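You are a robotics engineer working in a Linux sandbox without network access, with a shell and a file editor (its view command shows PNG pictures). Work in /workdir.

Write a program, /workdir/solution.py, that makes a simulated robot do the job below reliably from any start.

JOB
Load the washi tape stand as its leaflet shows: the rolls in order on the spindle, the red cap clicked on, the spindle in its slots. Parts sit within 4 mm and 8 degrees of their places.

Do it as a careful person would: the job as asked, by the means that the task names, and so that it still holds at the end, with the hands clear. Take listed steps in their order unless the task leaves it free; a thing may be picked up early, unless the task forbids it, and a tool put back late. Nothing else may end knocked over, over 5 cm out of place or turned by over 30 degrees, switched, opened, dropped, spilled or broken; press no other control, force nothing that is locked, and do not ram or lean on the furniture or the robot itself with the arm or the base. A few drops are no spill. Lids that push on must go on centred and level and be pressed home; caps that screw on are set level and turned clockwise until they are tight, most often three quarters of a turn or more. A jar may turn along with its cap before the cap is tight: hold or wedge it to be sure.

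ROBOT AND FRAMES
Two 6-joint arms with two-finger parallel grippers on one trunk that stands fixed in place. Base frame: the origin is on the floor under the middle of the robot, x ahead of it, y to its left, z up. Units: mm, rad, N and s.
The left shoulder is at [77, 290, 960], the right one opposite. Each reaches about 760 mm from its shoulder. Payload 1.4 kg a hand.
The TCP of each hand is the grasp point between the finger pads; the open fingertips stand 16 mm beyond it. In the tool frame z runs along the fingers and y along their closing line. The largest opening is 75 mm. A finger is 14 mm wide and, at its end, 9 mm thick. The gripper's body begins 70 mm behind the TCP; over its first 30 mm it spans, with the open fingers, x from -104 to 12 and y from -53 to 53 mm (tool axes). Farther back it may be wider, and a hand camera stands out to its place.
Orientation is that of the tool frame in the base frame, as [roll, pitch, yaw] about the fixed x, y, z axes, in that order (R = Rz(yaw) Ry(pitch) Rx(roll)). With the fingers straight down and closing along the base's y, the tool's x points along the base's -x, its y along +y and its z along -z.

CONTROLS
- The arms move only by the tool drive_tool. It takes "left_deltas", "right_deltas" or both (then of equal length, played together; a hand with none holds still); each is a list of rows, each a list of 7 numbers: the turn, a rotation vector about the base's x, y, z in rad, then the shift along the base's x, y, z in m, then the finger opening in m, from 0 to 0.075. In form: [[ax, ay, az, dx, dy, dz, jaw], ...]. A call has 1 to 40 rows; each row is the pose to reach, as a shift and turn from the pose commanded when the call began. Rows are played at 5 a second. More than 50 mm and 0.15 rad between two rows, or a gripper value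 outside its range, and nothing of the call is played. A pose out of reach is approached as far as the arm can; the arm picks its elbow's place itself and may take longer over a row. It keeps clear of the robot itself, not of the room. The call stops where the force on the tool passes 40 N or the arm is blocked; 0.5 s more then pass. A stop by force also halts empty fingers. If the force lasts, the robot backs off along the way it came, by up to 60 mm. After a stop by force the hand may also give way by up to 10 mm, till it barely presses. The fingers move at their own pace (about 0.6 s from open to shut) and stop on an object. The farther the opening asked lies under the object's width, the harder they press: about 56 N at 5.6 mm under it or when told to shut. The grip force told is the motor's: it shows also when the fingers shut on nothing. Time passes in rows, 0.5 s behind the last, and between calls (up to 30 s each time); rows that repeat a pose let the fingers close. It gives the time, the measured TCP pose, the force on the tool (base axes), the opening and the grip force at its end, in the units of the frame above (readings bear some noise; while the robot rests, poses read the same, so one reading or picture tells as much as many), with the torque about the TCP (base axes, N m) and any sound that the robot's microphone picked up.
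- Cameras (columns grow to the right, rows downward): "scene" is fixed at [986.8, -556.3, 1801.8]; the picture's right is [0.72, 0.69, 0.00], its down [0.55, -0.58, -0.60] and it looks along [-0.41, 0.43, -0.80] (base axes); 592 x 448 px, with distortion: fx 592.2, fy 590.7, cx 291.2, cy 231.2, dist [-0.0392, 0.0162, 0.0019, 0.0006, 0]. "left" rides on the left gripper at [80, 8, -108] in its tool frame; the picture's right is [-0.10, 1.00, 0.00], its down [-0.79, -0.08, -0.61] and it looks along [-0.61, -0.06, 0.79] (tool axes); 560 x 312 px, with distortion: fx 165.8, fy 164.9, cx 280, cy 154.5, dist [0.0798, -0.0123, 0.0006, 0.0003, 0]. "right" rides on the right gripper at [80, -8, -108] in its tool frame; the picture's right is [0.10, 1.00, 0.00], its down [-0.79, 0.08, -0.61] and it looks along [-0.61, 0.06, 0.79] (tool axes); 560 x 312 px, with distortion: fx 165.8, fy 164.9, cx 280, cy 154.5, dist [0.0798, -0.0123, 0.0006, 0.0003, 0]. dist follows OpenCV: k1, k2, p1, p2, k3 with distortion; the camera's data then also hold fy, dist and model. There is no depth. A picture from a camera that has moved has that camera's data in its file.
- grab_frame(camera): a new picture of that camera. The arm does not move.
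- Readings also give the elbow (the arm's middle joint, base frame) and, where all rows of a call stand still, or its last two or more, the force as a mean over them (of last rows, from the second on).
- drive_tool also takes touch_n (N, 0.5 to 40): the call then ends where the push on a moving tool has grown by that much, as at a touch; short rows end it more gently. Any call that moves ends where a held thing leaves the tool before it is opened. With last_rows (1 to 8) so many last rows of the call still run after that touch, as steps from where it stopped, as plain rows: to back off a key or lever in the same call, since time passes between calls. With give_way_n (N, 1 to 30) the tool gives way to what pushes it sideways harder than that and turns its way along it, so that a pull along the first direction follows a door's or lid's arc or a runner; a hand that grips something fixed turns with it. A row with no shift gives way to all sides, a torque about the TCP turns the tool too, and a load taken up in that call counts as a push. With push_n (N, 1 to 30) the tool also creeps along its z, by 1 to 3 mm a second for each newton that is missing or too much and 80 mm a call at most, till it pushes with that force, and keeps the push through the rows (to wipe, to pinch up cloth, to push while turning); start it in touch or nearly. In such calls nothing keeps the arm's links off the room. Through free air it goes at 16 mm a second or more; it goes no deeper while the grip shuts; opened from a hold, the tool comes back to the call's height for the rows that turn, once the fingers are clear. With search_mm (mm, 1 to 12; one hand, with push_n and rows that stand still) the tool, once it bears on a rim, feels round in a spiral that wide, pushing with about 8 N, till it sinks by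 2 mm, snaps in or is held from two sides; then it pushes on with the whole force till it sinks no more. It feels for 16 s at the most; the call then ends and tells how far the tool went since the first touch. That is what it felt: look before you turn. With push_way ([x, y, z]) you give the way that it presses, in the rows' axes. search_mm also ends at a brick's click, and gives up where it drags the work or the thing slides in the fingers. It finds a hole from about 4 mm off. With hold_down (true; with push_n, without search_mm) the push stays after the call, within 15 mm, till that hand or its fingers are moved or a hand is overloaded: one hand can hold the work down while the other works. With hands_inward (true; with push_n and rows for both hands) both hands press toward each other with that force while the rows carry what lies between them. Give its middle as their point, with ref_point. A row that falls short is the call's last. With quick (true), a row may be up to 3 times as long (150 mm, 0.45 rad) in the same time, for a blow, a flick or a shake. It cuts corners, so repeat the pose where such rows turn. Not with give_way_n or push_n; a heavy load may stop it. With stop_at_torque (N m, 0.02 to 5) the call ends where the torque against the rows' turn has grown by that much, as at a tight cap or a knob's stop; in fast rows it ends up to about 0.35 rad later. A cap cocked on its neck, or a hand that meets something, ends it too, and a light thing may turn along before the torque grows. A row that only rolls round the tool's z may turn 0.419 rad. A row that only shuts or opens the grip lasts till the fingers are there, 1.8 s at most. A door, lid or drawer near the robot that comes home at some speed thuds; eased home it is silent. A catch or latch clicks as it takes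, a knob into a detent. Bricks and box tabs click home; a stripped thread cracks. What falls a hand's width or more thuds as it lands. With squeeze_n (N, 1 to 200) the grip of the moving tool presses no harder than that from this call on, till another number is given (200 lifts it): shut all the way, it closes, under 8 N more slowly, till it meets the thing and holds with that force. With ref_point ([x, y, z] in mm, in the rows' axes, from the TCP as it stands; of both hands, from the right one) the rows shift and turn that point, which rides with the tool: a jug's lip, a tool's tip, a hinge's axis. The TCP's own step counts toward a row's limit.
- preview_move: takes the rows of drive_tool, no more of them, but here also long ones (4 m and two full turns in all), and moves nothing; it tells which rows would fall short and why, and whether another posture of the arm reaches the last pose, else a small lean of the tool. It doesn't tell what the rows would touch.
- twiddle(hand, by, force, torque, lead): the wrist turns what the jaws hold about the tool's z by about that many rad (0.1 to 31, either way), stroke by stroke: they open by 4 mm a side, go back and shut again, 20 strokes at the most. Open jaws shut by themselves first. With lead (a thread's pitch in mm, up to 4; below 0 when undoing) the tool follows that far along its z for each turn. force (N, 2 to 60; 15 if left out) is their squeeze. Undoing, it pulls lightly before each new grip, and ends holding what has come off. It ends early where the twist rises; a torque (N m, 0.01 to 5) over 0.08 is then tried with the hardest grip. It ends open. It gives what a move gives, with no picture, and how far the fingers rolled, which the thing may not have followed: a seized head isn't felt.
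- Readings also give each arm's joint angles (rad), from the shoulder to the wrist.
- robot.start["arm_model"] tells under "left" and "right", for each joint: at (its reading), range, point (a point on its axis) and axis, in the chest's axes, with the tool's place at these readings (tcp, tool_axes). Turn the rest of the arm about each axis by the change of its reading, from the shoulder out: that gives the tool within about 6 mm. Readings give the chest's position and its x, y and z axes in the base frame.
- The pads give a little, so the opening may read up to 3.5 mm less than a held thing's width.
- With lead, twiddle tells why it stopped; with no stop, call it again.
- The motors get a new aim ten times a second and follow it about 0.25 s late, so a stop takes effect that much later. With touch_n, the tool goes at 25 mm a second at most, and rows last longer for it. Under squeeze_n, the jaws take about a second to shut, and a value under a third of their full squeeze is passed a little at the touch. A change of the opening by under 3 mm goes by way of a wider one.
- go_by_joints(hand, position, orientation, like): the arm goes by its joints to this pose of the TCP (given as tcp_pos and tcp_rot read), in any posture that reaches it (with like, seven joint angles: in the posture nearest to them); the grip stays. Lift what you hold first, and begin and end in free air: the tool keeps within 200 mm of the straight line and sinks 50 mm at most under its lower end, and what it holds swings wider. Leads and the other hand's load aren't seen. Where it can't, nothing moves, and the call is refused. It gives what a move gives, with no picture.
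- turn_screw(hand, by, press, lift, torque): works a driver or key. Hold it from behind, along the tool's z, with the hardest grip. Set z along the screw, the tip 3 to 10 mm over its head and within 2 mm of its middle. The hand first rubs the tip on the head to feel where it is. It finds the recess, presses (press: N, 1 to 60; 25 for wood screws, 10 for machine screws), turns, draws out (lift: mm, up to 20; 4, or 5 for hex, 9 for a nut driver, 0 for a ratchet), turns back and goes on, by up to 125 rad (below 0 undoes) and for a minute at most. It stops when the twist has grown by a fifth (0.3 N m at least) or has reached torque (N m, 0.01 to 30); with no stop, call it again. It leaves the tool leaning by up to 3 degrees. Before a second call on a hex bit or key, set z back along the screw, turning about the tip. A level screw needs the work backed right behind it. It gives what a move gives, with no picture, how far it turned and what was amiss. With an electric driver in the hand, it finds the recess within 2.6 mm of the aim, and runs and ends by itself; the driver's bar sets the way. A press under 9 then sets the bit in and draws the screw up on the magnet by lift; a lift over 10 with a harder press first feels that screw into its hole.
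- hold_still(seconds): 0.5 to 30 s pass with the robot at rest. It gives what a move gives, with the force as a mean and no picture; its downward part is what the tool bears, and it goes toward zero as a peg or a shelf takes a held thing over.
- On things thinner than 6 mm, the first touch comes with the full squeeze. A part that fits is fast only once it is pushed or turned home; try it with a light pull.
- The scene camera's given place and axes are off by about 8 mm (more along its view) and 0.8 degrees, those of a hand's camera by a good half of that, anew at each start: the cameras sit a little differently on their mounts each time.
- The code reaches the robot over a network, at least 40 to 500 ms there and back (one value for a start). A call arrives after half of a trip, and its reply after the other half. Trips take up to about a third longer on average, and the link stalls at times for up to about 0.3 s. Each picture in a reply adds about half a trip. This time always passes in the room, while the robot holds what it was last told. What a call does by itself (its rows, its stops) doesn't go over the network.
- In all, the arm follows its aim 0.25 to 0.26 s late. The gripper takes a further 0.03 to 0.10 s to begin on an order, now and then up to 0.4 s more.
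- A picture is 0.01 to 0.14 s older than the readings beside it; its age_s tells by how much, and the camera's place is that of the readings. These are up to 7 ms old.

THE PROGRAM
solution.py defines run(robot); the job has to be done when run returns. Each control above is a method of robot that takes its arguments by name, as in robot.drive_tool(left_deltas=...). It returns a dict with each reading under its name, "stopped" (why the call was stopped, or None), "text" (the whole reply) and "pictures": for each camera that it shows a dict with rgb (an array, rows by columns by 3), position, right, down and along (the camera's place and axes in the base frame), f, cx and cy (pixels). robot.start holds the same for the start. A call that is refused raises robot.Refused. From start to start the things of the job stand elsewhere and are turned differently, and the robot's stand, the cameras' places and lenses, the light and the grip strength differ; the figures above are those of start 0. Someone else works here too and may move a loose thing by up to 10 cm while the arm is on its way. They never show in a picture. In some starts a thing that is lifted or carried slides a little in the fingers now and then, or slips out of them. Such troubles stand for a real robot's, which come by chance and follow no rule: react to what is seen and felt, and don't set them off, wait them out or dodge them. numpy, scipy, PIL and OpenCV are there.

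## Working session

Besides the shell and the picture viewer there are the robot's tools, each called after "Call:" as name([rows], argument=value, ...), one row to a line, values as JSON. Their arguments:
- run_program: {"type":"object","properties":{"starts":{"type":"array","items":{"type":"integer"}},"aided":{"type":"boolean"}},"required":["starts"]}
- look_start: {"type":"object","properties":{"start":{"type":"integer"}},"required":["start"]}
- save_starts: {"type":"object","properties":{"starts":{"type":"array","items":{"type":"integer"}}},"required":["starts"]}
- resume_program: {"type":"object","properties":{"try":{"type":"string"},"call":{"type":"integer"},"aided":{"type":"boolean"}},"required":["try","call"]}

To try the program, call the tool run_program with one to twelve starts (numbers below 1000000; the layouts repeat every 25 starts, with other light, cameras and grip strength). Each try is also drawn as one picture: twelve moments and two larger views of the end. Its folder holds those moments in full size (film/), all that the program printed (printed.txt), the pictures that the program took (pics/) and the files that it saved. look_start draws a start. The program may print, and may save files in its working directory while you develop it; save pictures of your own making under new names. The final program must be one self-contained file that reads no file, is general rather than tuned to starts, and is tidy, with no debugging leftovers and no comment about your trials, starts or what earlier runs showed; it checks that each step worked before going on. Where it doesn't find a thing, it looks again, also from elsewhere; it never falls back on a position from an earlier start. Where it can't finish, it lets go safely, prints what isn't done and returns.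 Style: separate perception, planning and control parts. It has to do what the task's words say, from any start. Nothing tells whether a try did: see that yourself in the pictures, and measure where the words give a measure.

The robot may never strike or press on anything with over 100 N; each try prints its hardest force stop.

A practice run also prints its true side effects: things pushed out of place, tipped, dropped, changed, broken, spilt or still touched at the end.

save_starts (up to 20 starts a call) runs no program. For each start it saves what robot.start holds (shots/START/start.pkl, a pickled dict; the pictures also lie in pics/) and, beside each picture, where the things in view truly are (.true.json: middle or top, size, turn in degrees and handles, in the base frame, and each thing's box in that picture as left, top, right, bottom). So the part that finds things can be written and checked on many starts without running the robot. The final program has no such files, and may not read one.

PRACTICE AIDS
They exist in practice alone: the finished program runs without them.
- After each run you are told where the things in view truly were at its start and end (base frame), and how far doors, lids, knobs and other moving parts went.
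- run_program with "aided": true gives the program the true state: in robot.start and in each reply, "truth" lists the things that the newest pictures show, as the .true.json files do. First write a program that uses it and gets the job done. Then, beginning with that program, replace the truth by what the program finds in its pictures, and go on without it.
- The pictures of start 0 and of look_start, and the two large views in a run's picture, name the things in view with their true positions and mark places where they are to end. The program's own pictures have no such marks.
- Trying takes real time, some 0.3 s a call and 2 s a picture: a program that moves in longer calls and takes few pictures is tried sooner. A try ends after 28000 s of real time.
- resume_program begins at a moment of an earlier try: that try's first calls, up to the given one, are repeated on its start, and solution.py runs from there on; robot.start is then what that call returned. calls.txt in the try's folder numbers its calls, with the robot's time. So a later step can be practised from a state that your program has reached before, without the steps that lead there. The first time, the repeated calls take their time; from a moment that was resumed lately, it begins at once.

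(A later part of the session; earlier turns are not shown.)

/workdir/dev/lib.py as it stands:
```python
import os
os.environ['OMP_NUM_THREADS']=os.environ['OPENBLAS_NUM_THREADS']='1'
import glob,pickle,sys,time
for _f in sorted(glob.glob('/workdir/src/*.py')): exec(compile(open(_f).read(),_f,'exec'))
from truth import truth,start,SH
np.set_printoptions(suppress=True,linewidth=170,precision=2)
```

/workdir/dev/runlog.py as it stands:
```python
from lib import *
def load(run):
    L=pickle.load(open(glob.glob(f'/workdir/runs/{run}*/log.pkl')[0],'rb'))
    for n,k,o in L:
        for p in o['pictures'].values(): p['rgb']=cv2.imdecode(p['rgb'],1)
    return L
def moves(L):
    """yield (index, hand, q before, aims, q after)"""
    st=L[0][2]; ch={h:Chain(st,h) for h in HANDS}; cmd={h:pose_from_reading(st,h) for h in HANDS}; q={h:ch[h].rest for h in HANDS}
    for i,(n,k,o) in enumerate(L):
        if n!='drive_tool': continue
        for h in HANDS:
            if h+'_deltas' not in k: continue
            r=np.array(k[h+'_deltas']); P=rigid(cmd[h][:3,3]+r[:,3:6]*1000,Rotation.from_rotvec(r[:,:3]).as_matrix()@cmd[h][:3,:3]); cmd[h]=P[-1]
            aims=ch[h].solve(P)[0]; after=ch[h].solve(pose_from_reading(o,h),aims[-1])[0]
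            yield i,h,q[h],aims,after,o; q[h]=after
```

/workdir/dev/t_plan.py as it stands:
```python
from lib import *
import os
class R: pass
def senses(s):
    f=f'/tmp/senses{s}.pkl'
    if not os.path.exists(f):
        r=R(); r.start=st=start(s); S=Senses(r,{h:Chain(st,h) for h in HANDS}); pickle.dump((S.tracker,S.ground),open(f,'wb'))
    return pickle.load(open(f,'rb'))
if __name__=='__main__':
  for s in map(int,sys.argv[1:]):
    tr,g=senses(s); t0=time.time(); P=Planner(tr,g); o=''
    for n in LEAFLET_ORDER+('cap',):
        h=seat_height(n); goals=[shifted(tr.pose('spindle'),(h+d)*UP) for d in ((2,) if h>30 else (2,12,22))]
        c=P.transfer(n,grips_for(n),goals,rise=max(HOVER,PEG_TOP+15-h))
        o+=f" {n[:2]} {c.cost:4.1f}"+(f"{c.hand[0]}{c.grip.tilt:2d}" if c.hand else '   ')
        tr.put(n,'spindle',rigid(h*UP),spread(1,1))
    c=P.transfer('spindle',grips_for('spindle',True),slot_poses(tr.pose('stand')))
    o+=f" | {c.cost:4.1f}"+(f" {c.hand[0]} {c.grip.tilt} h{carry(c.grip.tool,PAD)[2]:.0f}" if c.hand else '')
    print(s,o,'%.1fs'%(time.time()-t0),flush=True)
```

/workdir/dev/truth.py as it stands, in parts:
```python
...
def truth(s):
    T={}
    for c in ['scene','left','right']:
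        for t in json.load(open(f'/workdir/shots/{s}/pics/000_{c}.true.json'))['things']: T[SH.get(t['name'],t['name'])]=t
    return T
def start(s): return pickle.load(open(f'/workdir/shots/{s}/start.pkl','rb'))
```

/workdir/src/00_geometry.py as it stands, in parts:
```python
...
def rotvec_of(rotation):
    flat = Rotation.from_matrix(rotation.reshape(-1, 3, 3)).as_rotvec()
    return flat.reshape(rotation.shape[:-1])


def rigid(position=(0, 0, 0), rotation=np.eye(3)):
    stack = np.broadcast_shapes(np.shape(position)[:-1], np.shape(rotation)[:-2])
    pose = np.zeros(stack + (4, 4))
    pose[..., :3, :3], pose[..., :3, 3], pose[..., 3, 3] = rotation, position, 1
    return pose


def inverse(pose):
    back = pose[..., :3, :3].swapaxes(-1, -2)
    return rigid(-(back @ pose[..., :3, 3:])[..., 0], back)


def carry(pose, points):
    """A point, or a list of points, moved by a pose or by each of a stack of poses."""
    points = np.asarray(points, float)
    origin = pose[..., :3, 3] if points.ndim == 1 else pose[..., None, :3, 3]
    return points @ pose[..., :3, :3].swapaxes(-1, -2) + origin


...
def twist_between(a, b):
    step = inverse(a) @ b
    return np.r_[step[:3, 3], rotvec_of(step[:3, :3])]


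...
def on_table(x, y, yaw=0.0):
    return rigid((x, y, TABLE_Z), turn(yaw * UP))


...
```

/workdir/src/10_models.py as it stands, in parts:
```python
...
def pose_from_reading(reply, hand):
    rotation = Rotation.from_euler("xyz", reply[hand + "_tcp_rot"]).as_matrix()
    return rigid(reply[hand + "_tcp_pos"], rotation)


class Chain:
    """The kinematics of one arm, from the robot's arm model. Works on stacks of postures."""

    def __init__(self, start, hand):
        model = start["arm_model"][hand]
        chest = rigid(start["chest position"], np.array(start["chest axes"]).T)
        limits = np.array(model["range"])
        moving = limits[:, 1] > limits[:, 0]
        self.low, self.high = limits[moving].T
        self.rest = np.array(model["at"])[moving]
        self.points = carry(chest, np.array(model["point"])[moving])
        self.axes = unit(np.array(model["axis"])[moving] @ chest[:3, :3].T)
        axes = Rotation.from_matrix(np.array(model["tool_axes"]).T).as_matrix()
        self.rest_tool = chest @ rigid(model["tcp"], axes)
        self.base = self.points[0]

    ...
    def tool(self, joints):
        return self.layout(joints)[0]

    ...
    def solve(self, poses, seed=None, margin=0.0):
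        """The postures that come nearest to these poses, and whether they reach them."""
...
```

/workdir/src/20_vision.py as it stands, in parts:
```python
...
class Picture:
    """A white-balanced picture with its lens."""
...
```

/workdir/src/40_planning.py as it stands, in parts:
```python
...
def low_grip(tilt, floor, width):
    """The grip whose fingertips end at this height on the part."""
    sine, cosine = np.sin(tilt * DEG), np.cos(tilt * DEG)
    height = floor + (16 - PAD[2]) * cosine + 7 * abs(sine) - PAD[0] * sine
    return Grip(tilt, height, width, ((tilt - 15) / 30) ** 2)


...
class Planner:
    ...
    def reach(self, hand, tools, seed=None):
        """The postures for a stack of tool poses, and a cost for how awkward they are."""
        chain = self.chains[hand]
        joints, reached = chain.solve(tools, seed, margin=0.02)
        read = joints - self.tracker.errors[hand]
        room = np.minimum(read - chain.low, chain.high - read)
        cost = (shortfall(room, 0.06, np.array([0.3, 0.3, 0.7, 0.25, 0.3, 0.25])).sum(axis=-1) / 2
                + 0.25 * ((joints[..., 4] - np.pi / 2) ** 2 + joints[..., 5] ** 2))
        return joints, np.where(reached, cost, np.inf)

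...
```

View /tmp/v.png

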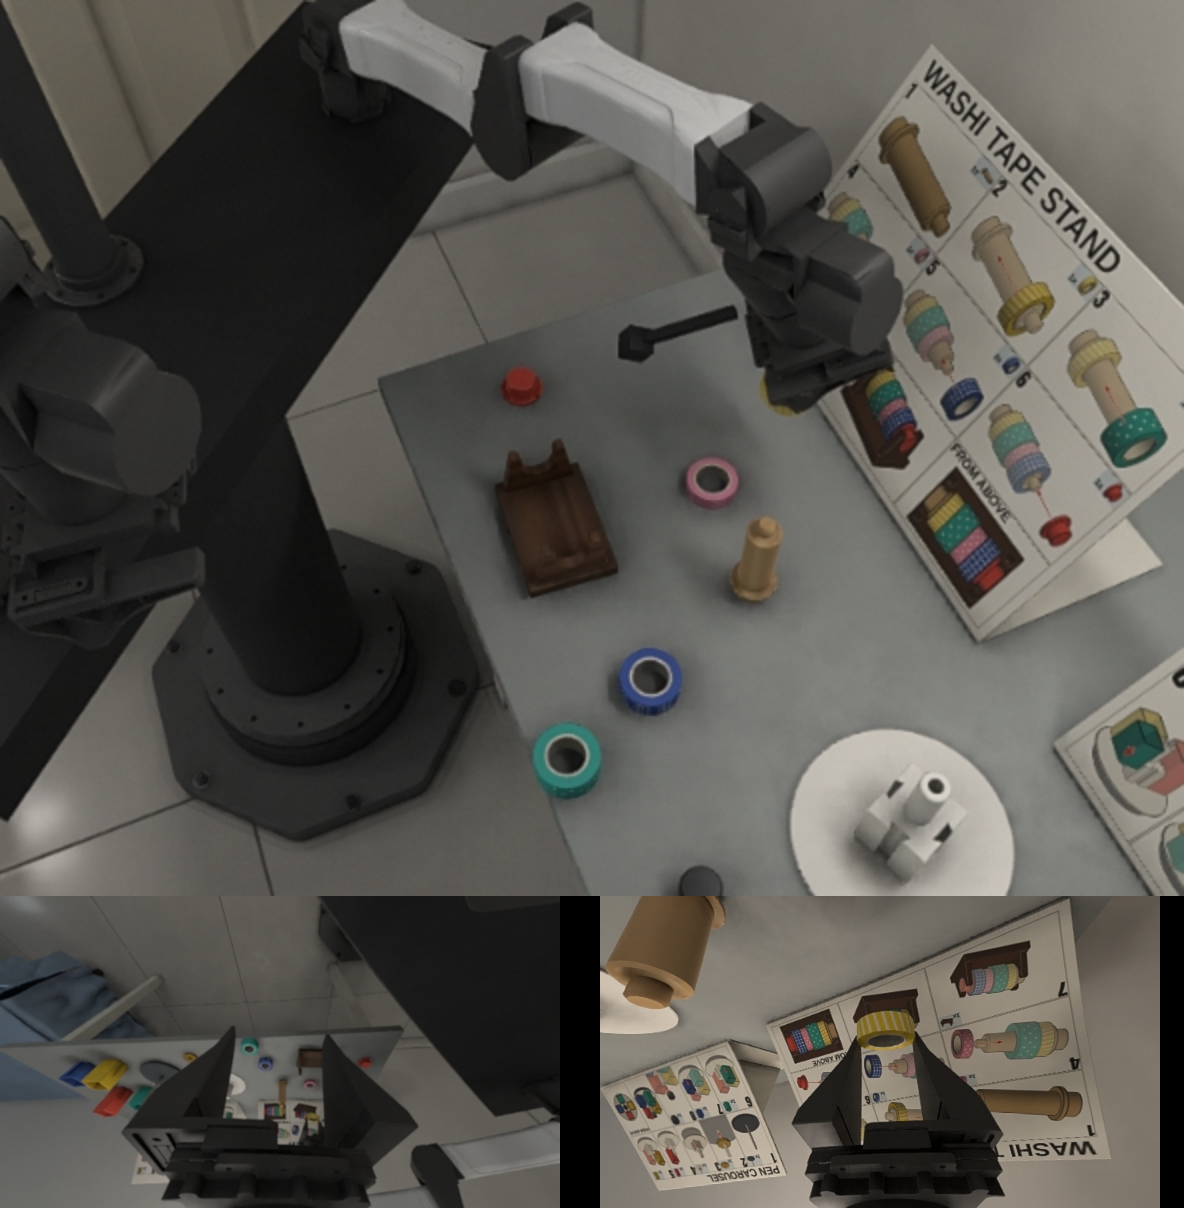

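```bash
cd /workdir; cat > /tmp/mk.py <<'E'
import sys; sys.path.insert(0,'/workdir/dev')
from runlog import *
L=load('011_start23'); st=L[0][2]
S={k:(np.array(v).tolist() if k!='arm_model' else {h:{a:np.array(b).tolist() for a,b in m.items()} for h,m in v.items() if isinstance(m,dict)}) for k,v in st.items() if k in('arm_model','chest position','chest axes')}
last=[a[-1] for i,h,q0,a,af,o in moves(L) if i<=12 and h=='left'][-1]
src=open('/workdir/src/00_geometry.py').read()+open('/workdir/src/10_models.py').read()+f'''
np.set_printoptions(suppress=True, linewidth=200, precision=2)
S={S!r}
def run(robot):
    h='left'; ch=Chain(S,h); q=[np.array({last.tolist()})]; cmd=[ch.tool(q[0])]
    def go(b,n=None,say=True):
        b=np.array(b,float); n=n or 2+int(np.abs(b-q[0]).max()/0.06)
        P=ch.tool(np.linspace(q[0],b,n+1)[1:]); P=np.vstack([P]+[P[-1:]]*5); n+=5
        rows=np.column_stack([rotvec_of(P[:,:3,:3]@cmd[0][:3,:3].T),(P[:,:3,3]-cmd[0][:3,3])/1000,np.full(n,0.)])
        o=robot.drive_tool(left_deltas=rows.tolist()); cmd[0]=P[-1]; q[0]=b
        a=np.array(o['left_joint angles'])[[0,1,3,4,5,6]]
        bad=o['stopped'] or [k for k in o if 'reach' in k]
        if say or bad: print(b[1:],(a-b)[1:4],np.round(o['left_force']),'X' if bad else '')
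        if bad: cmd[0]=pose_from_reading(o,h); q[0]=ch.solve(cmd[0],a)[0]
        return bad
'''+sys.stdin.read()
open('/workdir/solution.py','w').write(src)
E
python3 /tmp/mk.py <<'E'
    go([0.42,0.9,0.8,0.8,2.02,0.88])
    for j2,j4,j5,j6 in ((0.8,1.12,2.02,0.88),(1.16,0.8,2.02,0.88),(1.16,1.12,1.57,0),(1.16,1.12,2.02,0.88)):
        go([0.42,j2,0.6,j4,j5,j6])
        for j3 in (0.5,0.43,0.39,0.35):
            if go([0.42,j2,j3,j4,j5,j6]): break
E
```

```text
(no output)
```

Call:
resume_program(try="011_start23", call=12, aided=true)

```text
start 23: the program ran to its end; ended at 76 s after 16 calls; force stops 3, the hardest at 40 N; side effects: wt yellow is still touched; picture: runs/015_start23/film.png
truly, at the start (base frame, mm): tape stand middle [416.0, -27.0, 761.0], turned 130.0 degrees; tape spindle middle [594.0, -15.0, 783.0], turned -93.0 degrees; yellow washi tape roll middle [608.0, 110.0, 737.0], turned 4.0 degrees; teal washi tape roll middle [509.0, -221.0, 742.0], turned -97.0 degrees; pink washi tape roll middle [529.0, 70.0, 737.0], turned 166.0 degrees; blue washi tape roll middle [545.0, -134.0, 740.0], turned -37.0 degrees; spindle cap middle [323.0, 109.0, 739.0], turned 127.0 degrees; tape stand leaflet middle [704.0, 220.0, 863.0], turned -45.0 degrees; carousel knob middle [636.0, -276.0, 743.0], turned -45.0 degrees; bearing ring middle [689.0, -336.0, 734.0], turned -45.0 degrees
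truly, at the end (base frame, mm): tape stand middle [416.0, -27.0, 761.0], turned 130.0 degrees; tape spindle middle [594.0, -15.0, 783.0], turned -93.0 degrees; yellow washi tape roll middle [568.0, 130.0, 816.0], turned 5.0 degrees; teal washi tape roll middle [509.0, -221.0, 742.0], turned -97.0 degrees; pink washi tape roll middle [529.0, 70.0, 737.0], turned 166.0 degrees; blue washi tape roll middle [545.0, -134.0, 740.0], turned -37.0 degrees; spindle cap middle [323.0, 109.0, 739.0], turned 127.0 degrees; tape stand leaflet middle [704.0, 220.0, 863.0], turned -45.0 degrees; carousel turntable middle [764.0, -177.0, 786.0], turned -25.0 degrees; carousel knob middle [636.0, -276.0, 743.0], turned -45.0 degrees
[0.9  0.8  0.8  2.02 0.88] [ 0.02  0.02 -0.01] [ 1. -0. -3.] 
[0.8  0.6  1.12 2.02 0.88] [ 0.02  0.03 -0.02] [-1.  1. -3.] 
[0.8  0.5  1.12 2.02 0.88] [-0.01  0.02 -0.01] [-4.  2. -2.] 
[0.8  0.43 1.12 2.02 0.88] [-0.   -0.02  0.01] [-4.  2. -2.] 
[0.8  0.39 1.12 2.02 0.88] [-0.    0.01  0.01] [-4.  2. -3.] 
[0.8  0.35 1.12 2.02 0.88] [-0.01  0.06  0.01] [-8.  4. -7.] 
[1.16 0.6  0.8  2.02 0.88] [-0.02  0.01  0.01] [-8.  3. -0.] 
[1.16 0.5  0.8  2.02 0.88] [-0.02  0.02 -0.01] [-7.  3. -1.] 
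[1.16 0.43 0.8  2.02 0.88] [-0.01  0.04 -0.01] [ 1. -1. -1.] 
[1.16 0.39 0.8  2.02 0.88] [-0.02  0.15 -0.01] [-32.  15. -10.] 
[1.16 0.35 0.8  2.02 0.88] [0.02 0.18 0.02] [ 4. -2. -1.] X
[1.16 0.6  1.12 1.57 0.  ] [ 0.03 -0.13  0.1 ] [-4.  1. -1.] 
[1.16 0.5  1.12 1.57 0.  ] [ 0.07 -0.01  0.13] [ 0. -0. -2.] X
[1.16 0.6  1.12 2.02 0.88] [ 0.04 -0.05  0.02] [ 7. -2. -1.] 
[1.16 0.5  1.12 2.02 0.88] [0.02 0.   0.03] [-19.  10.  -4.] 
[1.16 0.43 1.12 2.02 0.88] [0.04 0.11 0.05] [-4.  2. -1.] X
```

```bash
cd /workdir; sed -i 's/np.full(n,0.)/np.full(n,J[0])/; s/^S=/J=[0.]\nS=/' /tmp/mk.py; python3 /tmp/mk.py <<'E'
    J[0]=0.07; go(q[0])
    go([0.42,0.9,0.8,0.8,2.02,0.88])
    for j1,j2,j4,j5,j6 in ((0.0,1.16,0.8,1.57,0),(0.42,1.16,0.8,1.57,0),(0.42,1.16,0.8,2.02,0.88)):
        j1=j1 or 0.6
        go([j1,j2,0.6,j4,j5,j6])
        for j3 in (0.5,0.43,0.39,0.36):
            if go([j1,j2,j3,j4,j5,j6]): return
E
```

```text
(no output)
```

Call:
resume_program(try="011_start23", call=12, aided=true)

```text
start 23: the program ran to its end; ended at 65 s after 12 calls; force stops 1, the hardest at 40 N; side effects: none; picture: runs/016_start23/film.png
truly, at the start (base frame, mm): tape stand middle [416.0, -27.0, 761.0], turned 130.0 degrees; tape spindle middle [594.0, -15.0, 783.0], turned -93.0 degrees; yellow washi tape roll middle [608.0, 110.0, 737.0], turned 4.0 degrees; teal washi tape roll middle [509.0, -221.0, 742.0], turned -97.0 degrees; pink washi tape roll middle [529.0, 70.0, 737.0], turned 166.0 degrees; blue washi tape roll middle [545.0, -134.0, 740.0], turned -37.0 degrees; spindle cap middle [323.0, 109.0, 739.0], turned 127.0 degrees; tape stand leaflet middle [704.0, 220.0, 863.0], turned -45.0 degrees; carousel knob middle [636.0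, -276.0, 743.0], turned -45.0 degrees; bearing ring middle [689.0, -336.0, 734.0], turned -45.0 degrees
truly, at the end (base frame, mm): tape stand middle [416.0, -27.0, 761.0], turned 130.0 degrees; tape spindle middle [594.0, -15.0, 783.0], turned -93.0 degrees; yellow washi tape roll middle [606.0, 109.0, 737.0], turned 5.0 degrees; teal washi tape roll middle [509.0, -221.0, 742.0], turned -97.0 degrees; pink washi tape roll middle [529.0, 70.0, 737.0], turned 166.0 degrees; blue washi tape roll middle [545.0, -134.0, 740.0], turned -37.0 degrees; spindle cap middle [323.0, 109.0, 739.0], turned 127.0 degrees; tape stand leaflet middle [704.0, 220.0, 863.0], turned -45.0 degrees; carousel turntable middle [764.0, -177.0, 786.0], turned -25.0 degrees; carousel knob middle [636.0, -276.0, 743.0], turned -45.0 degrees; bearing ring middle [689.0, -336.0, 734.0], turned -45.0 degrees
[1.11 0.99 0.58 2.03 0.89] [ 0.01  0.01 -0.  ] [-4.  2.  0.] 
[0.9  0.8  0.8  2.02 0.88] [ 0.03  0.01 -0.01] [-1.  2. -2.] 
[1.16 0.6  0.8  1.57 0.  ] [-0.03  0.02 -0.01] [-6.  4. -0.] 
[1.16 0.5  0.8  1.57 0.  ] [-0.02  0.01 -0.01] [-6.  4. -1.] 
[1.16 0.43 0.8  1.57 0.  ] [-0.01  0.02 -0.  ] [ 3. -2.  1.] 
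[1.16 0.39 0.8  1.57 0.  ] [0.02 0.09 0.01] [-4.  3. -3.] 
[1.16 0.36 0.8  1.57 0.  ] [-0.    0.14 -0.01] [-14.  10.  -6.] 
[1.16 0.6  0.8  1.57 0.  ] [ 0.04 -0.02  0.02] [ 6. -4. -1.] 
[1.16 0.5  0.8  1.57 0.  ] [-0.01 -0.    0.  ] [-6.  2. -1.] 
[1.16 0.43 0.8  1.57 0.  ] [-0.01  0.09 -0.  ] [-22.   9.  -6.] 
[1.16 0.39 0.8  1.57 0.  ] [-0.01  0.14 -0.  ] [-25.  11.  -8.] 
[1.16 0.36 0.8  1.57 0.  ] [0.02 0.14 0.02] [ 6. -3.  0.] X
```

```bash
cd /workdir; cat src/00_geometry.py src/10_models.py > solution.py; cat >> solution.py <<'E'
np.set_printoptions(suppress=True, linewidth=200, precision=2)
def run(robot):
    h='left'; ch=Chain(robot.start,h); cmd=[pose_from_reading(robot.start,h)]; q=[ch.rest.copy()]
    def say(o,b):
        a=np.array(o['left_joint angles'])[[0,1,3,4,5,6]]
        print(round(o['t']),b[1:4],((a-b)[1:4]*100).round().astype(int),np.round(o['left_force']).astype(int),'X' if o['stopped'] else '')
    def go(b,n=None):
        b=np.array(b,float); n=n or 2+int(np.abs(b-q[0]).max()/0.06)
        P=ch.tool(np.linspace(q[0],b,n+1)[1:]); rows=np.column_stack([rotvec_of(P[:,:3,:3]@cmd[0][:3,:3].T),(P[:,:3,3]-cmd[0][:3,3])/1000,np.full(n,.07)])
        o=robot.drive_tool(left_deltas=rows.tolist()); cmd[0]=P[-1]; q[0]=b; say(o,b)
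        return o['stopped'] or [k for k in o if 'reach' in k]
    for b,holds in (([.5,1.1,.7,.8,1.57,0],(10,20)),([.5,1.1,.55,.8,1.57,0],(3,10)),([.5,1.1,.42,.8,1.57,0],(1,3,10)),([.5,1.1,.33,.8,1.57,0],(1,3))):
        if go(b): return
        for s in holds: say(robot.hold_still(seconds=s),q[0])
E
```

```text
(no output)
```

Call:
run_program(starts=[0,23], aided=true)

```text
start 0: the program ran to its end; ended at 74 s after 13 calls; force stops 0; side effects: none; picture: runs/017_start0/film.png
truly, at the start (base frame, mm): tape stand middle [509.0, -90.0, 761.0], turned 178.0 degrees; tape spindle middle [476.0, 54.0, 783.0], turned 178.0 degrees; yellow washi tape roll middle [597.0, 11.0, 737.0], turned -17.0 degrees; teal washi tape roll middle [689.0, -110.0, 742.0], turned 11.0 degrees; pink washi tape roll middle [342.0, 104.0, 737.0], turned -126.0 degrees; blue washi tape roll middle [374.0, -152.0, 740.0], turned 57.0 degrees; spindle cap middle [367.0, -20.0, 739.0], turned 53.0 degrees; tape stand leaflet middle [588.0, 284.0, 863.0], turned -11.0 degrees
truly, at the end (base frame, mm): tape stand middle [509.0, -90.0, 761.0], turned 178.0 degrees; tape spindle middle [476.0, 54.0, 783.0], turned 178.0 degrees; yellow washi tape roll middle [597.0, 11.0, 737.0], turned -17.0 degrees; teal washi tape roll middle [689.0, -110.0, 742.0], turned 11.0 degrees; pink washi tape roll middle [342.0, 104.0, 737.0], turned -126.0 degrees; blue washi tape roll middle [374.0, -152.0, 740.0], turned 57.0 degrees; spindle cap middle [367.0, -20.0, 739.0], turned 53.0 degrees; carousel turntable middle [865.0, 15.0, 786.0], turned 20.0 degrees; tape stand leaflet middle [588.0, 284.0, 863.0], turned -11.0 degrees; carousel knob middle [845.0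, -145.0, 743.0], turned 0.0 degrees; bearing ring middle [925.0, -150.0, 734.0], turned 0.0 degrees
4 [1.1 0.7 0.8] [-2  2  3] [-5  4 -1] 
15 [1.1 0.7 0.8] [-2  1  2] [-6  3  0] 
35 [1.1 0.7 0.8] [-1  0  2] [-4  2  0] 
37 [1.1  0.55 0.8 ] [-1  3  1] [-5  2 -2] 
40 [1.1  0.55 0.8 ] [-1  2  1] [-5  2 -1] 
51 [1.1  0.55 0.8 ] [-1  2  1] [-2  1  0] 
52 [1.1  0.42 0.8 ] [ 1 -5  3] [-4  3 -1] 
54 [1.1  0.42 0.8 ] [ 1 -7  3] [-3  2  0] 
57 [1.1  0.42 0.8 ] [ 2 -7  3] [-2  2  0] 
68 [1.1  0.42 0.8 ] [ 2 -7  3] [-2  2  0] 
69 [1.1  0.33 0.8 ] [1 2 1] [ 2 -1  0] 
71 [1.1  0.33 0.8 ] [1 2 0] [ 4 -2  0] 
74 [1.1  0.33 0.8 ] [1 2 0] [ 4 -1  0]

start 23: the program ran to its end; ended at 75 s after 13 calls; force stops 1, the hardest at 40 N; side effects: none; picture: runs/017_start23/film.png
truly, at the start (base frame, mm): tape stand middle [416.0, -27.0, 761.0], turned 130.0 degrees; tape spindle middle [594.0, -15.0, 783.0], turned -93.0 degrees; yellow washi tape roll middle [608.0, 110.0, 737.0], turned 4.0 degrees; teal washi tape roll middle [509.0, -221.0, 742.0], turned -97.0 degrees; pink washi tape roll middle [529.0, 70.0, 737.0], turned 166.0 degrees; blue washi tape roll middle [545.0, -134.0, 740.0], turned -37.0 degrees; spindle cap middle [323.0, 109.0, 739.0], turned 127.0 degrees; tape stand leaflet middle [704.0, 220.0, 863.0], turned -45.0 degrees; carousel knob middle [636.0, -276.0, 743.0], turned -45.0 degrees; bearing ring middle [689.0, -336.0, 734.0], turned -45.0 degrees
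truly, at the end (base frame, mm): tape stand middle [416.0, -27.0, 761.0], turned 130.0 degrees; tape spindle middle [594.0, -15.0, 783.0], turned -93.0 degrees; yellow washi tape roll middle [608.0, 110.0, 737.0], turned 4.0 degrees; teal washi tape roll middle [509.0, -221.0, 742.0], turned -97.0 degrees; pink washi tape roll middle [529.0, 70.0, 737.0], turned 166.0 degrees; blue washi tape roll middle [545.0, -134.0, 740.0], turned -37.0 degrees; spindle cap middle [323.0, 109.0, 739.0], turned 127.0 degrees; tape stand leaflet middle [704.0, 220.0, 863.0], turned -45.0 degrees; carousel turntable middle [764.0, -177.0, 786.0], turned -25.0 degrees; carousel knob middle [636.0, -276.0, 743.0], turned -45.0 degrees; bearing ring middle [689.0, -336.0, 734.0], turned -45.0 degrees
4 [1.1 0.7 0.8] [-2  2  2] [-8  4 -1] 
15 [1.1 0.7 0.8] [-2  0  2] [-5  3  0] 
36 [1.1 0.7 0.8] [-1  0  2] [-4  3  0] 
37 [1.1  0.55 0.8 ] [-2  1 -1] [-7  4 -1] 
41 [1.1  0.55 0.8 ] [-2  1 -1] [-4  3 -1] 
51 [1.1  0.55 0.8 ] [-2  1 -1] [-4  2  0] 
53 [1.1  0.42 0.8 ] [-4  2 -4] [-6  2  0] 
55 [1.1  0.42 0.8 ] [-3  4 -2] [-7  3 -2] 
58 [1.1  0.42 0.8 ] [-3  4 -2] [-6  4 -2] 
69 [1.1  0.42 0.8 ] [-3  4 -2] [-7  4 -1] 
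70 [1.1  0.33 0.8 ] [-5 18 -4] [-28  14 -11] 
71 [1.1  0.33 0.8 ] [ 0 18  0] [-5  3 -4] X
75 [1.1  0.33 0.8 ] [-1 21 -2] [ 0  1 -1]
```

```bash
cd /workdir
python3 - <<'E'
import sys; sys.path.insert(0,'dev')
from runlog import *
for run in ('011_start7','011_start16'):
    L=load(run); st=L[0][2]
    M={h:inverse(pose_from_reading(st,h))@Picture(st['pictures'][h]).given_pose for h in HANDS}
    print(st['pictures']['left'].keys()); print({k:v for k,v in st['pictures']['left'].items() if k!='rgb'})
    last=st; out=[]
    for i,(n,k,o) in enumerate(L):
        if 'left_tcp_pos' in o: last=o
        if n=='grab_frame' and k['camera']!='scene':
            h=k['camera']; p=o['pictures'][h]
            pose=rigid(p['position'],Rotation.from_matrix(np.column_stack([p['right'],p['down'],p['along']])).as_matrix())
            tw=twist_between(pose_from_reading(last,h),pose@inverse(M[h]))
            out.append(f"{i}:{np.linalg.norm(tw[:3]):.1f}/{np.degrees(np.linalg.norm(tw[3:])):.1f}/j{last[h+'_joint angles'][3]:.2f}")
    print(' '.join(out))
print([ (k,v) for k,v in L[3][2].items() if k!='pictures'])
E
```

```text
dict_keys(['position', 'right', 'down', 'along', 'f', 'cx', 'cy', 'fy', 'dist', 'model', 'age_s', 'rgb'])
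{'position': array([ 224.1,  142.7, 1061.3]), 'right': array([ 0.11,  0.99, -0.01]), 'down': array([ 0.78, -0.08,  0.62]), 'along': array([ 0.61, -0.08, -0.79]), 'f': 165.8, 'cx': 280.0, 'cy': 154.5, 'fy': 164.9, 'dist': array([ 0.08, -0.01,  0.  ,  0.  ,  0.  ]), 'model': 'radial', 'age_s': 0.026}
3:0.7/0.1/j1.14 6:0.7/0.1/j1.18 8:0.6/0.1/j1.18 11:0.7/0.1/j1.16 13:0.9/0.1/j1.73 16:0.5/0.1/j1.77 19:0.7/0.1/j1.79 21:0.8/0.1/j1.85 25:0.5/0.1/j1.72 28:0.7/0.1/j1.35 31:0.9/0.1/j1.32 33:0.9/0.1/j1.33 36:0.5/0.1/j1.31 38:0.9/0.2/j0.59 43:0.9/0.2/j0.71 47:1.6/0.3/j0.71 51:0.8/0.1/j0.70 53:1.1/0.2/j0.82 57:1.1/0.1/j0.57 60:1.3/0.3/j0.77 64:0.5/0.1/j0.81 66:0.6/0.1/j0.84 69:0.5/0.0/j0.79 71:0.6/0.1/j1.33 76:0.2/0.1/j1.42 79:0.2/0.1/j1.36 80:0.8/0.0/j1.93 82:0.3/0.1/j1.36 85:0.7/0.1/j1.41 88:0.7/0.1/j1.36 89:0.8/0.1/j1.93 91:0.8/0.1/j1.35 94:0.4/0.1/j1.40 96:0.5/0.0/j1.45 100:0.8/0.0/j1.33 102:0.6/0.1/j2.23 105:0.5/0.1/j2.24 107:0.8/0.1/j2.26 110:1.0/0.1/j2.25 112:0.6/0.1/j1.79 117:0.2/0.1/j1.83 119:0.6/0.0/j1.89 123:0.5/0.1/j1.80 125:0.7/0.1/j1.83 127:0.7/0.2/j1.85 130:1.0/0.2/j1.67 131:0.8/0.1/j1.93 134:1.4/0.1/j1.36 138:1.2/0.2/j1.33 140:1.4/0.2/j1.34 143:1.3/0.1/j1.34 145:1.1/0.1/j1.58 150:1.1/0.2/j1.59 152:1.2/0.1/j1.58 154:1.1/0.1/j1.59 156:0.9/0.1/j1.59 158:1.1/0.2/j1.59 160:0.8/0.1/j1.59 165:0.5/0.1/j1.94 166:0.9/0.1/j1.57 168:1.2/0.2/j1.56 173:1.2/0.2/j1.69 175:0.9/0.1/j1.71 177:1.1/0.1/j1.71 179:1.0/0.1/j1.71 181:1.1/0.1/j1.71 186:0.4/0.1/j1.94 187:0.9/0.2/j1.69 190:0.5/0.1/j1.94 191:0.8/0.1/j1.92 193:0.5/0.1/j1.94 194:1.0/0.1/j1.92 196:0.5/0.1/j1.94 197:1.5/0.2/j1.92 199:0.5/0.1/j1.94 200:1.8/0.2/j1.92 202:0.5/0.1/j1.94 203:2.1/0.2/j1.92
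dict_keys(['position', 'right', 'down', 'along', 'f', 'cx', 'cy', 'fy', 'dist', 'model', 'age_s', 'rgb'])
{'position': array([ 279.3,  172.3, 1061.2]), 'right': array([ 0.1 ,  0.99, -0.01]), 'down': array([ 0.79, -0.07,  0.61]), 'along': array([ 0.61, -0.07, -0.79]), 'f': 165.8, 'cx': 280.0, 'cy': 154.5, 'fy': 164.9, 'dist': array([ 0.08, -0.01,  0.  ,  0.  ,  0.  ]), 'model': 'radial', 'age_s': 0.022}
3:0.9/0.1/j1.92 7:0.6/0.1/j1.91 9:0.5/0.1/j1.92 12:0.7/0.2/j1.90 14:0.5/0.1/j1.94 18:0.5/0.1/j1.96 20:0.5/0.1/j2.01 24:0.5/0.1/j1.86 27:0.7/0.1/j1.49 31:0.8/0.1/j1.49 33:0.8/0.1/j1.52 36:1.0/0.1/j1.49 38:1.1/0.1/j1.07 41:1.3/0.1/j1.15 44:1.2/0.1/j1.14 46:1.2/0.1/j1.22 50:1.0/0.1/j1.08 53:0.3/0.1/j1.22 56:0.8/0.1/j1.24 58:0.3/0.1/j1.26 61:0.3/0.1/j1.24 63:0.8/0.1/j1.55 67:0.7/0.1/j1.59 69:0.4/0.1/j1.65 73:0.6/0.1/j1.53 75:0.6/0.2/j2.31 78:1.0/0.1/j2.32 80:0.7/0.2/j2.35 83:0.7/0.2/j2.33 85:0.4/0.2/j1.95 89:0.5/0.1/j2.00 91:0.8/0.1/j2.04 95:0.5/0.1/j1.93 97:0.8/0.1/j2.17 99:1.1/0.1/j2.19 101:0.7/0.1/j2.21 104:0.9/0.1/j2.18 106:0.6/0.1/j1.59 110:0.4/0.0/j1.64 112:0.5/0.1/j1.67 114:0.4/0.1/j1.67 116:0.7/0.1/j1.68 118:0.6/0.1/j1.68 120:0.5/0.1/j1.68 122:0.5/0.2/j1.68 124:0.6/0.1/j1.68 126:0.4/0.1/j1.68 128:0.6/0.1/j1.68 132:0.9/0.1/j1.59 134:1.9/0.2/j1.14 138:1.7/0.1/j1.15 140:1.6/0.1/j1.20 143:1.6/0.2/j1.20 145:0.4/0.1/j1.30 150:0.2/0.1/j1.30 154:0.4/0.1/j1.29 158:0.4/0.1/j1.31 160:0.5/0.1/j1.33 163:0.8/0.1/j1.29
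[('stopped', None), ('text', 'taken'), ('taken', ''), ('truth', [{'name': 'tape stand', 'centre': [596.0, 31.0, 761.0], 'size': [116.0, 80.0, 62.0], 'yaw': 178.0, 'tilt': 0, 'foot_top_z': [730.0, 792.0]}, {'name': 'tape spindle', 'centre': [394.0, 75.0, 783.0], 'size': [40.0, 40.0, 107.0], 'yaw': 89.0, 'tilt': 0, 'foot_top_z': [730.0, 837.0]}, {'name': 'yellow washi tape roll', 'centre': [347.0, -34.0, 737.0], 'size': [47.0, 47.0, 15.0], 'yaw': -29.0, 'tilt': 0, 'foot_top_z': [730.0, 745.0]}, {'name': 'teal washi tape roll', 'centre': [468.0, -60.0, 742.0], 'size': [51.0, 51.0, 25.0], 'yaw': 36.0, 'tilt': 0, 'foot_top_z': [730.0, 755.0]}, {'name': 'pink washi tape roll', 'centre': [497.0, 112.0, 737.0], 'size': [45.0, 45.0, 15.0], 'yaw': 148.0, 'tilt': 0, 'foot_top_z': [730.0, 745.0]}, {'name': 'blue washi tape roll', 'centre': [362.0, 155.0, 740.0], 'size': [49.0, 49.0, 20.0], 'yaw': 146.0, 'tilt': 0, 'foot_top_z': [730.0, 750.0]}, {'name': 'spindle cap', 'centre': [278.0, 80.0, 739.0], 'size': [39.0, 39.0, 18.0], 'yaw': -86.0, 'tilt': 0, 'foot_top_z': [730.0, 748.0]}, {'name': 'carousel knob', 'centre': [636.0, -276.0, 743.0], 'size': [31.0, 31.0, 26.0], 'yaw': -45.0, 'tilt': 0, 'foot_top_z': [730.0, 755.0]}])]
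```

```bash
cd /workdir; python3 - <<'E'
import sys; sys.path.insert(0,'dev')
from runlog import *
L=load('011_start7'); ch=Chain(L[0][2],'left')
for i,h,q0,aims,after,o in moves(L):
    if i in (70,):
        print(i,q0,o['t'],len(aims))
        for a in aims: print(a,ch.tool(a)[:3,3].round())
        print('after',after,ch.tool(after)[:3,3])
    if i in (73,74,75): print(i,o['t'],after,ch.tool(after)[:3,3], 'aim',aims[-1])
for i in range(68,78):
    n,k,o=L[i]; T={SH.get(t['name']):t['centre'] for t in o.get('truth',[])}
    print(i,n,o.get('t'),T.get('pink'),T.get('spindle'),[p['age_s'] for p in o['pictures'].values()],o.get('left_tcp_pos'))
ims=[L[i][2]['pictures']['left']['rgb'] for i in (69,71,76,82)]
cv2.imwrite('/tmp/v.png',np.vstack([np.hstack(ims[:2]),np.hstack(ims[2:])])[...,::-1])
E
sed -n 66,78p runs/011_start7/calls.txt
```

```text
70 [ 0.38  1.18  0.79  0.89  1.51 -0.19] 166.8 26
[ 0.39  1.22  0.72  0.94  1.53 -0.18] [555.  95. 773.]
[ 0.39  1.23  0.65  1.    1.53 -0.18] [558.  93. 786.]
[ 0.39  1.24  0.57  1.07  1.53 -0.18] [561.  92. 802.]
[ 0.39  1.26  0.47  1.15  1.53 -0.18] [562.  92. 819.]
[ 0.39  1.27  0.37  1.23  1.53 -0.18] [562.  92. 837.]
[ 0.39  1.28  0.29  1.3   1.53 -0.18] [560.  93. 853.]
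[ 0.39  1.27  0.26  1.33  1.53 -0.18] [558.  94. 865.]
[ 0.39  1.23  0.31  1.32  1.53 -0.18] [556.  94. 874.]
[ 0.4   1.21  0.25  1.33  1.53 -0.17] [564.  90. 900.]
[ 0.4   1.18  0.3   1.31  1.53 -0.15] [562.  88. 901.]
[ 0.4   1.14  0.37  1.28  1.54 -0.14] [559.  87. 903.]
[ 0.41  1.1   0.46  1.24  1.54 -0.12] [556.  86. 904.]
[ 0.41  1.04  0.56  1.19  1.54 -0.09] [551.  85. 905.]
[ 0.42  0.99  0.66  1.15  1.55 -0.07] [544.  85. 906.]
[ 0.42  0.93  0.77  1.1   1.55 -0.05] [536.  85. 906.]
[ 0.43  0.87  0.87  1.05  1.56 -0.02] [527.  86. 905.]
[0.43 0.82 0.98 1.   1.56 0.  ] [517.  87. 904.]
[0.44 0.76 1.07 0.96 1.57 0.02] [507.  89. 903.]
[0.44 0.72 1.16 0.92 1.57 0.04] [497.  91. 901.]
[0.45 0.68 1.24 0.89 1.58 0.06] [488.  93. 899.]
[0.45 0.64 1.3  0.86 1.58 0.07] [480.  95. 897.]
[0.45 0.62 1.35 0.84 1.58 0.09] [474.  97. 896.]
[0.44 0.67 1.35 0.83 1.55 0.09] [471. 101. 872.]
[0.44 0.67 1.35 0.83 1.55 0.09] [470.  98. 871.]
[0.44 0.67 1.35 0.83 1.55 0.09] [470.  98. 871.]
[0.44 0.64 1.34 0.85 1.57 0.07] [471. 100. 884.]
after [0.44 0.66 1.32 0.85 1.56 0.08] [474.9  99.2 883.1]
73 171.1 [0.44 0.67 1.4  0.8  1.57 0.08] [463.1 103.2 857.8] aim [0.45 0.67 1.4  0.8  1.57 0.08]
74 173.2 [0.45 0.66 1.41 0.81 1.57 0.08] [461.5 103.4 859.9] aim [0.45 0.67 1.41 0.8  1.57 0.08]
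75 175.3 [0.44 0.66 1.42 0.8  1.57 0.08] [460.8 104.4 857.9] aim [0.44 0.67 1.41 0.8  1.57 0.08]
68 drive_tool 158.3 [554.0, 108.0, 757.0] [467.0, 112.0, 783.0] [] [558.3, 96.6, 775.1]
69 grab_frame None [554.0, 108.0, 757.0] [467.0, 112.0, 783.0] [0.022] None
70 drive_tool 166.8 [484.0, 105.0, 876.0] [467.0, 112.0, 783.0] [] [474.9, 99.2, 883.1]
71 grab_frame None [480.0, 107.0, 872.0] [467.0, 112.0, 783.0] [0.039] None
72 grab_frame None [472.0, 111.0, 863.0] [467.0, 112.0, 783.0] [0.027] None
73 drive_tool 171.1 [462.0, 114.0, 842.0] [467.0, 112.0, 783.0] [] [463.1, 103.2, 857.8]
74 drive_tool 173.2 [461.0, 115.0, 844.0] [467.0, 112.0, 783.0] [] [461.5, 103.4, 859.9]
75 drive_tool 175.3 [460.0, 115.0, 842.0] [467.0, 112.0, 783.0] [] [460.8, 104.4, 857.9]
76 grab_frame None [460.0, 115.0, 842.0] [467.0, 112.0, 783.0] [0.045] None
77 drive_tool 178.3 [459.0, 115.0, 856.0] [467.0, 112.0, 783.0] [] [460.6, 104.2, 872.9]
66 152.1 s grab_frame
67 156.4 s drive_tool
68 158.3 s drive_tool
69 158.5 s grab_frame
70 166.8 s drive_tool
71 167.0 s grab_frame
72 168.1 s grab_frame
73 171.1 s drive_tool
74 173.2 s drive_tool
75 175.3 s drive_tool
76 175.5 s grab_frame
77 178.3 s drive_tool
78 178.5 s grab_frame
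```

View /tmp/v.png

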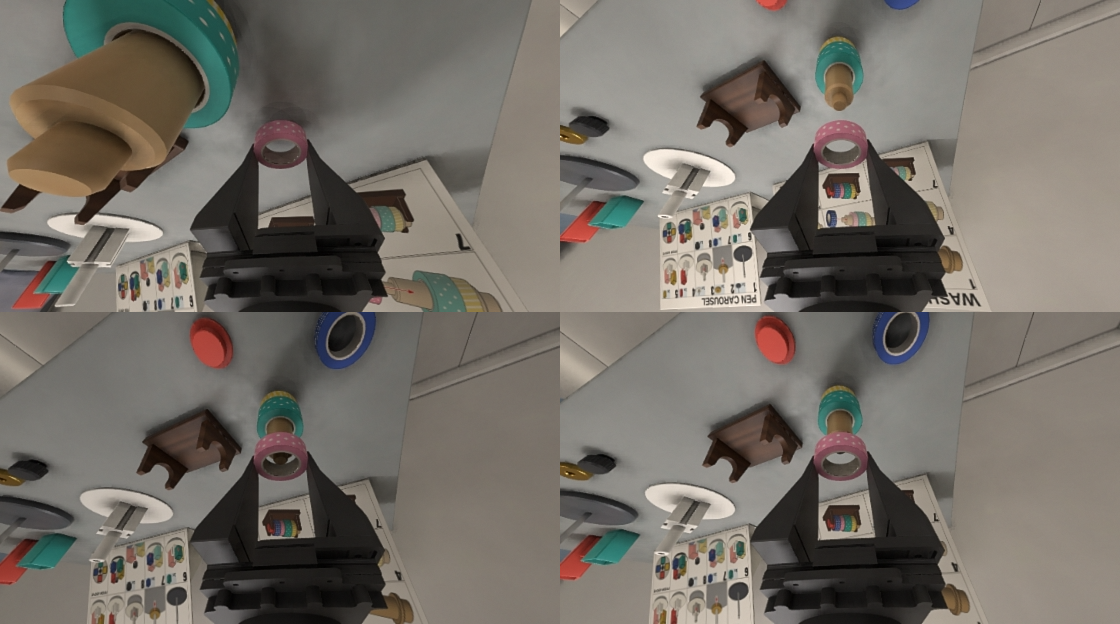

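```bash
cd /workdir
python3 - <<'E'
import re
s=open('src/10_models.py').read()
s=s.replace('''    def __init__(self, start, hand):
        model = start["arm_model"][hand]''','''    LEAST_ELBOW_BEND = 0.46

    def __init__(self, start, hand):
        model = start["arm_model"][hand]''')
s=s.replace('''        self.low, self.high = limits[moving].T
''','''        self.low, self.high = limits[moving].T
        self.low[2] = self.LEAST_ELBOW_BEND
''')
open('src/10_models.py','w').write(s)
E
sed -i 's/np.array(\[0.3, 0.3, 0.7, 0.25, 0.3, 0.25\])/np.array([0.3, 0.3, 0.45, 0.25, 0.3, 0.25])/' src/40_planning.py
rm -f /tmp/senses*.pkl; cd dev; (python3 t_plan.py 0 1 2 3 4 5 6 7 8 9 10 11 12 > /tmp/a.txt & python3 t_plan.py 13 14 15 16 17 18 19 20 21 22 23 24 > /tmp/b.txt; wait); cat /tmp/a.txt /tmp/b.txt
```

```text
0  ye  0.5l35 te  1.1r46 pi  0.5l12 bl  0.2l20 ca  0.0l12 |  0.8 l -40 h50 15.8s
1  ye  0.1l20 te  0.8r41 pi  1.4r41 bl  0.4l 5 ca  0.3l28 |  0.6 l -40 h50 16.9s
2  ye  0.3l28 te  0.0l20 pi  0.5l20 bl  0.1l20 ca  0.1l20 |  0.4 l 62 h50 12.5s
3  ye  0.1l20 te  0.0l20 pi  0.5l12 bl  0.2l12 ca  0.0l12 |  1.0 r 62 h50 14.4s
4  ye  3.1l46 te  0.0r20 pi  1.1r20 bl  0.1r12 ca  1.1r41 |  1.0 r -40 h50 12.5s
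5  ye  0.1r20 te  0.2l28 pi  1.8l46 bl  0.3l28 ca  0.0r20 |  1.5 l -46 h50 15.8s
6  ye  1.7l35 te  0.0r20 pi  0.8l20 bl  0.1l12 ca  0.0l12 |  1.8 l -35 h81 10.4s
7  ye  0.3l20 te  0.4r28 pi  0.5l20 bl  0.3l20 ca  0.3l28 |  0.7 l -40 h50 17.8s
8  ye  0.9r41 te  0.0r20 pi  0.5r12 bl  0.1l12 ca  0.0l12 |  0.8 r -40 h50 15.0s
9  ye  inf    te  0.0r20 pi  0.5l20 bl  0.1r12 ca  0.0l12 |  0.7 r -40 h50 10.6s
10  ye  1.3l41 te  0.1l20 pi  0.5r20 bl  0.1l12 ca  0.0l20 |  0.5 l -40 h50 14.6s
11  ye  2.5l46 te  0.1r20 pi  0.5r20 bl  0.6l35 ca  0.0r20 |  0.7 r -40 h50 12.1s
12  ye  0.8r41 te  0.3r28 pi  0.5l12 bl  0.1l20 ca  0.0r20 |  0.3 l -40 h50 13.6s
13  ye  0.5l35 te  0.7r35 pi  0.7l28 bl  0.4r28 ca  0.2l28 |  0.4 l 62 h50 12.2s
14  ye  0.3l28 te  2.9l28 pi  0.7l28 bl  0.8l41 ca  0.2l28 |  2.7 l -46 h81 11.9s
15  ye  1.0l41 te  1.8r50 pi  0.7l28 bl  2.2r50 ca  0.3l28 |  1.2 r 62 h50 9.7s
16  ye  0.1l20 te  0.0r20 pi  0.5l12 bl  0.4l28 ca  0.0l12 |  0.4 l -40 h50 16.3s
17  ye  0.1r20 te  0.1r20 pi  0.5r20 bl  0.1r20 ca  0.0r20 |  1.0 r -46 h50 20.1s
18  ye  0.2l20 te  0.8l41 pi  0.5l12 bl  0.4l28 ca  0.0l12 |  0.5 l -40 h50 12.8s
19  ye  0.1r20 te  0.3r28 pi  1.3l41 bl  0.1l12 ca  0.0l20 |  0.3 r 62 h50 16.1s
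20  ye  8.6r20 te  inf    pi  0.5l12 bl  0.2l12 ca  0.0l20 |  0.4 r -46 h50 13.9s
21  ye  0.1l20 te  0.0l20 pi  0.6l12 bl  1.8l46 ca  0.0l12 |  0.3 l -40 h50 16.3s
22  ye  0.1r20 te  0.0r20 pi  1.1l35 bl  0.7r35 ca  0.0r20 |  0.9 l 62 h50 12.1s
23  ye  1.1l41 te  0.5r35 pi  0.9r35 bl  0.5r35 ca  0.5r35 |  0.6 r 62 h50 13.1s
24  ye  0.3r28 te  0.0r20 pi  0.5r20 bl  0.1l20 ca  0.4r35 |  0.5 l 62 h50 20.2s
```

```bash
cd /workdir/dev; cat > /tmp/t.py <<'E'
import sys; sys.path.insert(0,'/workdir/dev')
from t_plan import *
rows=[]
for s in range(25):
    st=start(s); T=truth(s); ch={h:Chain(st,h) for h in HANDS}
    for n in SHAPES:
        if n in T:
            c=np.array(T[n]['centre']); d={h:np.linalg.norm((c-ch[h].base)[:2]) for h in HANDS}
            rows.append((min(d.values()),s,n,c[:2],ch['left'].points[1].round()))
for r in sorted(rows,key=lambda r:-r[0])[:14]: print(r)
st=start(9); ch=Chain(st,'left'); print(ch.points, ch.base)
for tilt in (35,41,46,50,53,58,63,70):
  out=[]
  for j3 in (0.52,0.4,0.2):
    ch.low[2]=j3; best=0
    g=low_grip(tilt,3,47)
    rs=np.arange(560,760,2.)
    P=np.array([on_table(ch.base[0]+r,ch.base[1],0)@g.tool for r in rs])
    ok=ch.solve(P)[1]; out.append(rs[ok].max() if ok.any() else 0)
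  print(tilt,out, 'cam z',carry(g.tool,(93,0,-108))[2])
E
python3 /tmp/t.py
```

```text
(np.float64(694.8499262430702), 9, 'yellow', array([690.,  -7.]), array([ 77., 290., 960.]))
(np.float64(679.9773672704115), 20, 'teal', array([693., -52.]), array([ 78., 309., 960.]))
(np.float64(666.532834900127), 11, 'yellow', array([677.,  48.]), array([ 79., 294., 960.]))
(np.float64(662.7447547887497), 15, 'blue', array([655.,  -8.]), array([ 78., 291., 960.]))
(np.float64(660.5834222443067), 21, 'blue', array([653.,  -9.]), array([ 79., 296., 960.]))
(np.float64(659.2393448088486), 5, 'pink', array([675.,  63.]), array([ 78., 292., 960.]))
(np.float64(657.1020098462642), 0, 'teal', array([ 689., -110.]), array([ 77., 290., 960.]))
(np.float64(638.9325226845164), 19, 'pink', array([660.,  80.]), array([ 77., 288., 960.]))
(np.float64(634.3563192276089), 12, 'yellow', array([645., -55.]), array([ 77., 310., 960.]))
(np.float64(631.5099075580682), 1, 'pink', array([622.,  12.]), array([ 79., 294., 960.]))
(np.float64(627.7505454748725), 10, 'yellow', array([636.,  50.]), array([ 80., 297., 960.]))
(np.float64(621.9705232115105), 8, 'yellow', array([606.,  -2.]), array([ 78., 291., 960.]))
(np.float64(615.1501502430118), 13, 'teal', array([635., -82.]), array([ 77., 291., 960.]))
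(np.float64(614.6052554282302), 6, 'yellow', array([632.,  75.]), array([ 80., 297., 960.]))
[[  59.9  300.1  919.2]
 [  77.1  289.9  960.1]
 [ 132.9  257.2 1216. ]
 [ 350.   129.6 1230.7]
 [ 384.3  109.5 1156.9]
 [ 350.3  129.3 1121.4]] [ 59.9 300.1 919.2]
35 [np.float64(636.0), np.float64(640.0), np.float64(642.0)] cam z 55.24727996564503
41 [np.float64(660.0), np.float64(664.0), np.float64(666.0)] cam z 40.162911454440106
46 [np.float64(678.0), np.float64(682.0), np.float64(684.0)] cam z 27.27441510779166
50 [np.float64(692.0), np.float64(696.0), np.float64(698.0)] cam z 16.82584149289878
53 [np.float64(702.0), np.float64(706.0), np.float64(708.0)] cam z 8.942409006786823
58 [np.float64(716.0), np.float64(720.0), np.float64(722.0)] cam z -4.222147504535222
63 [np.float64(728.0), np.float64(732.0), np.float64(734.0)] cam z -17.331739112495818
70 [np.float64(742.0), np.float64(746.0), np.float64(746.0)] cam z -35.40306761520519
```

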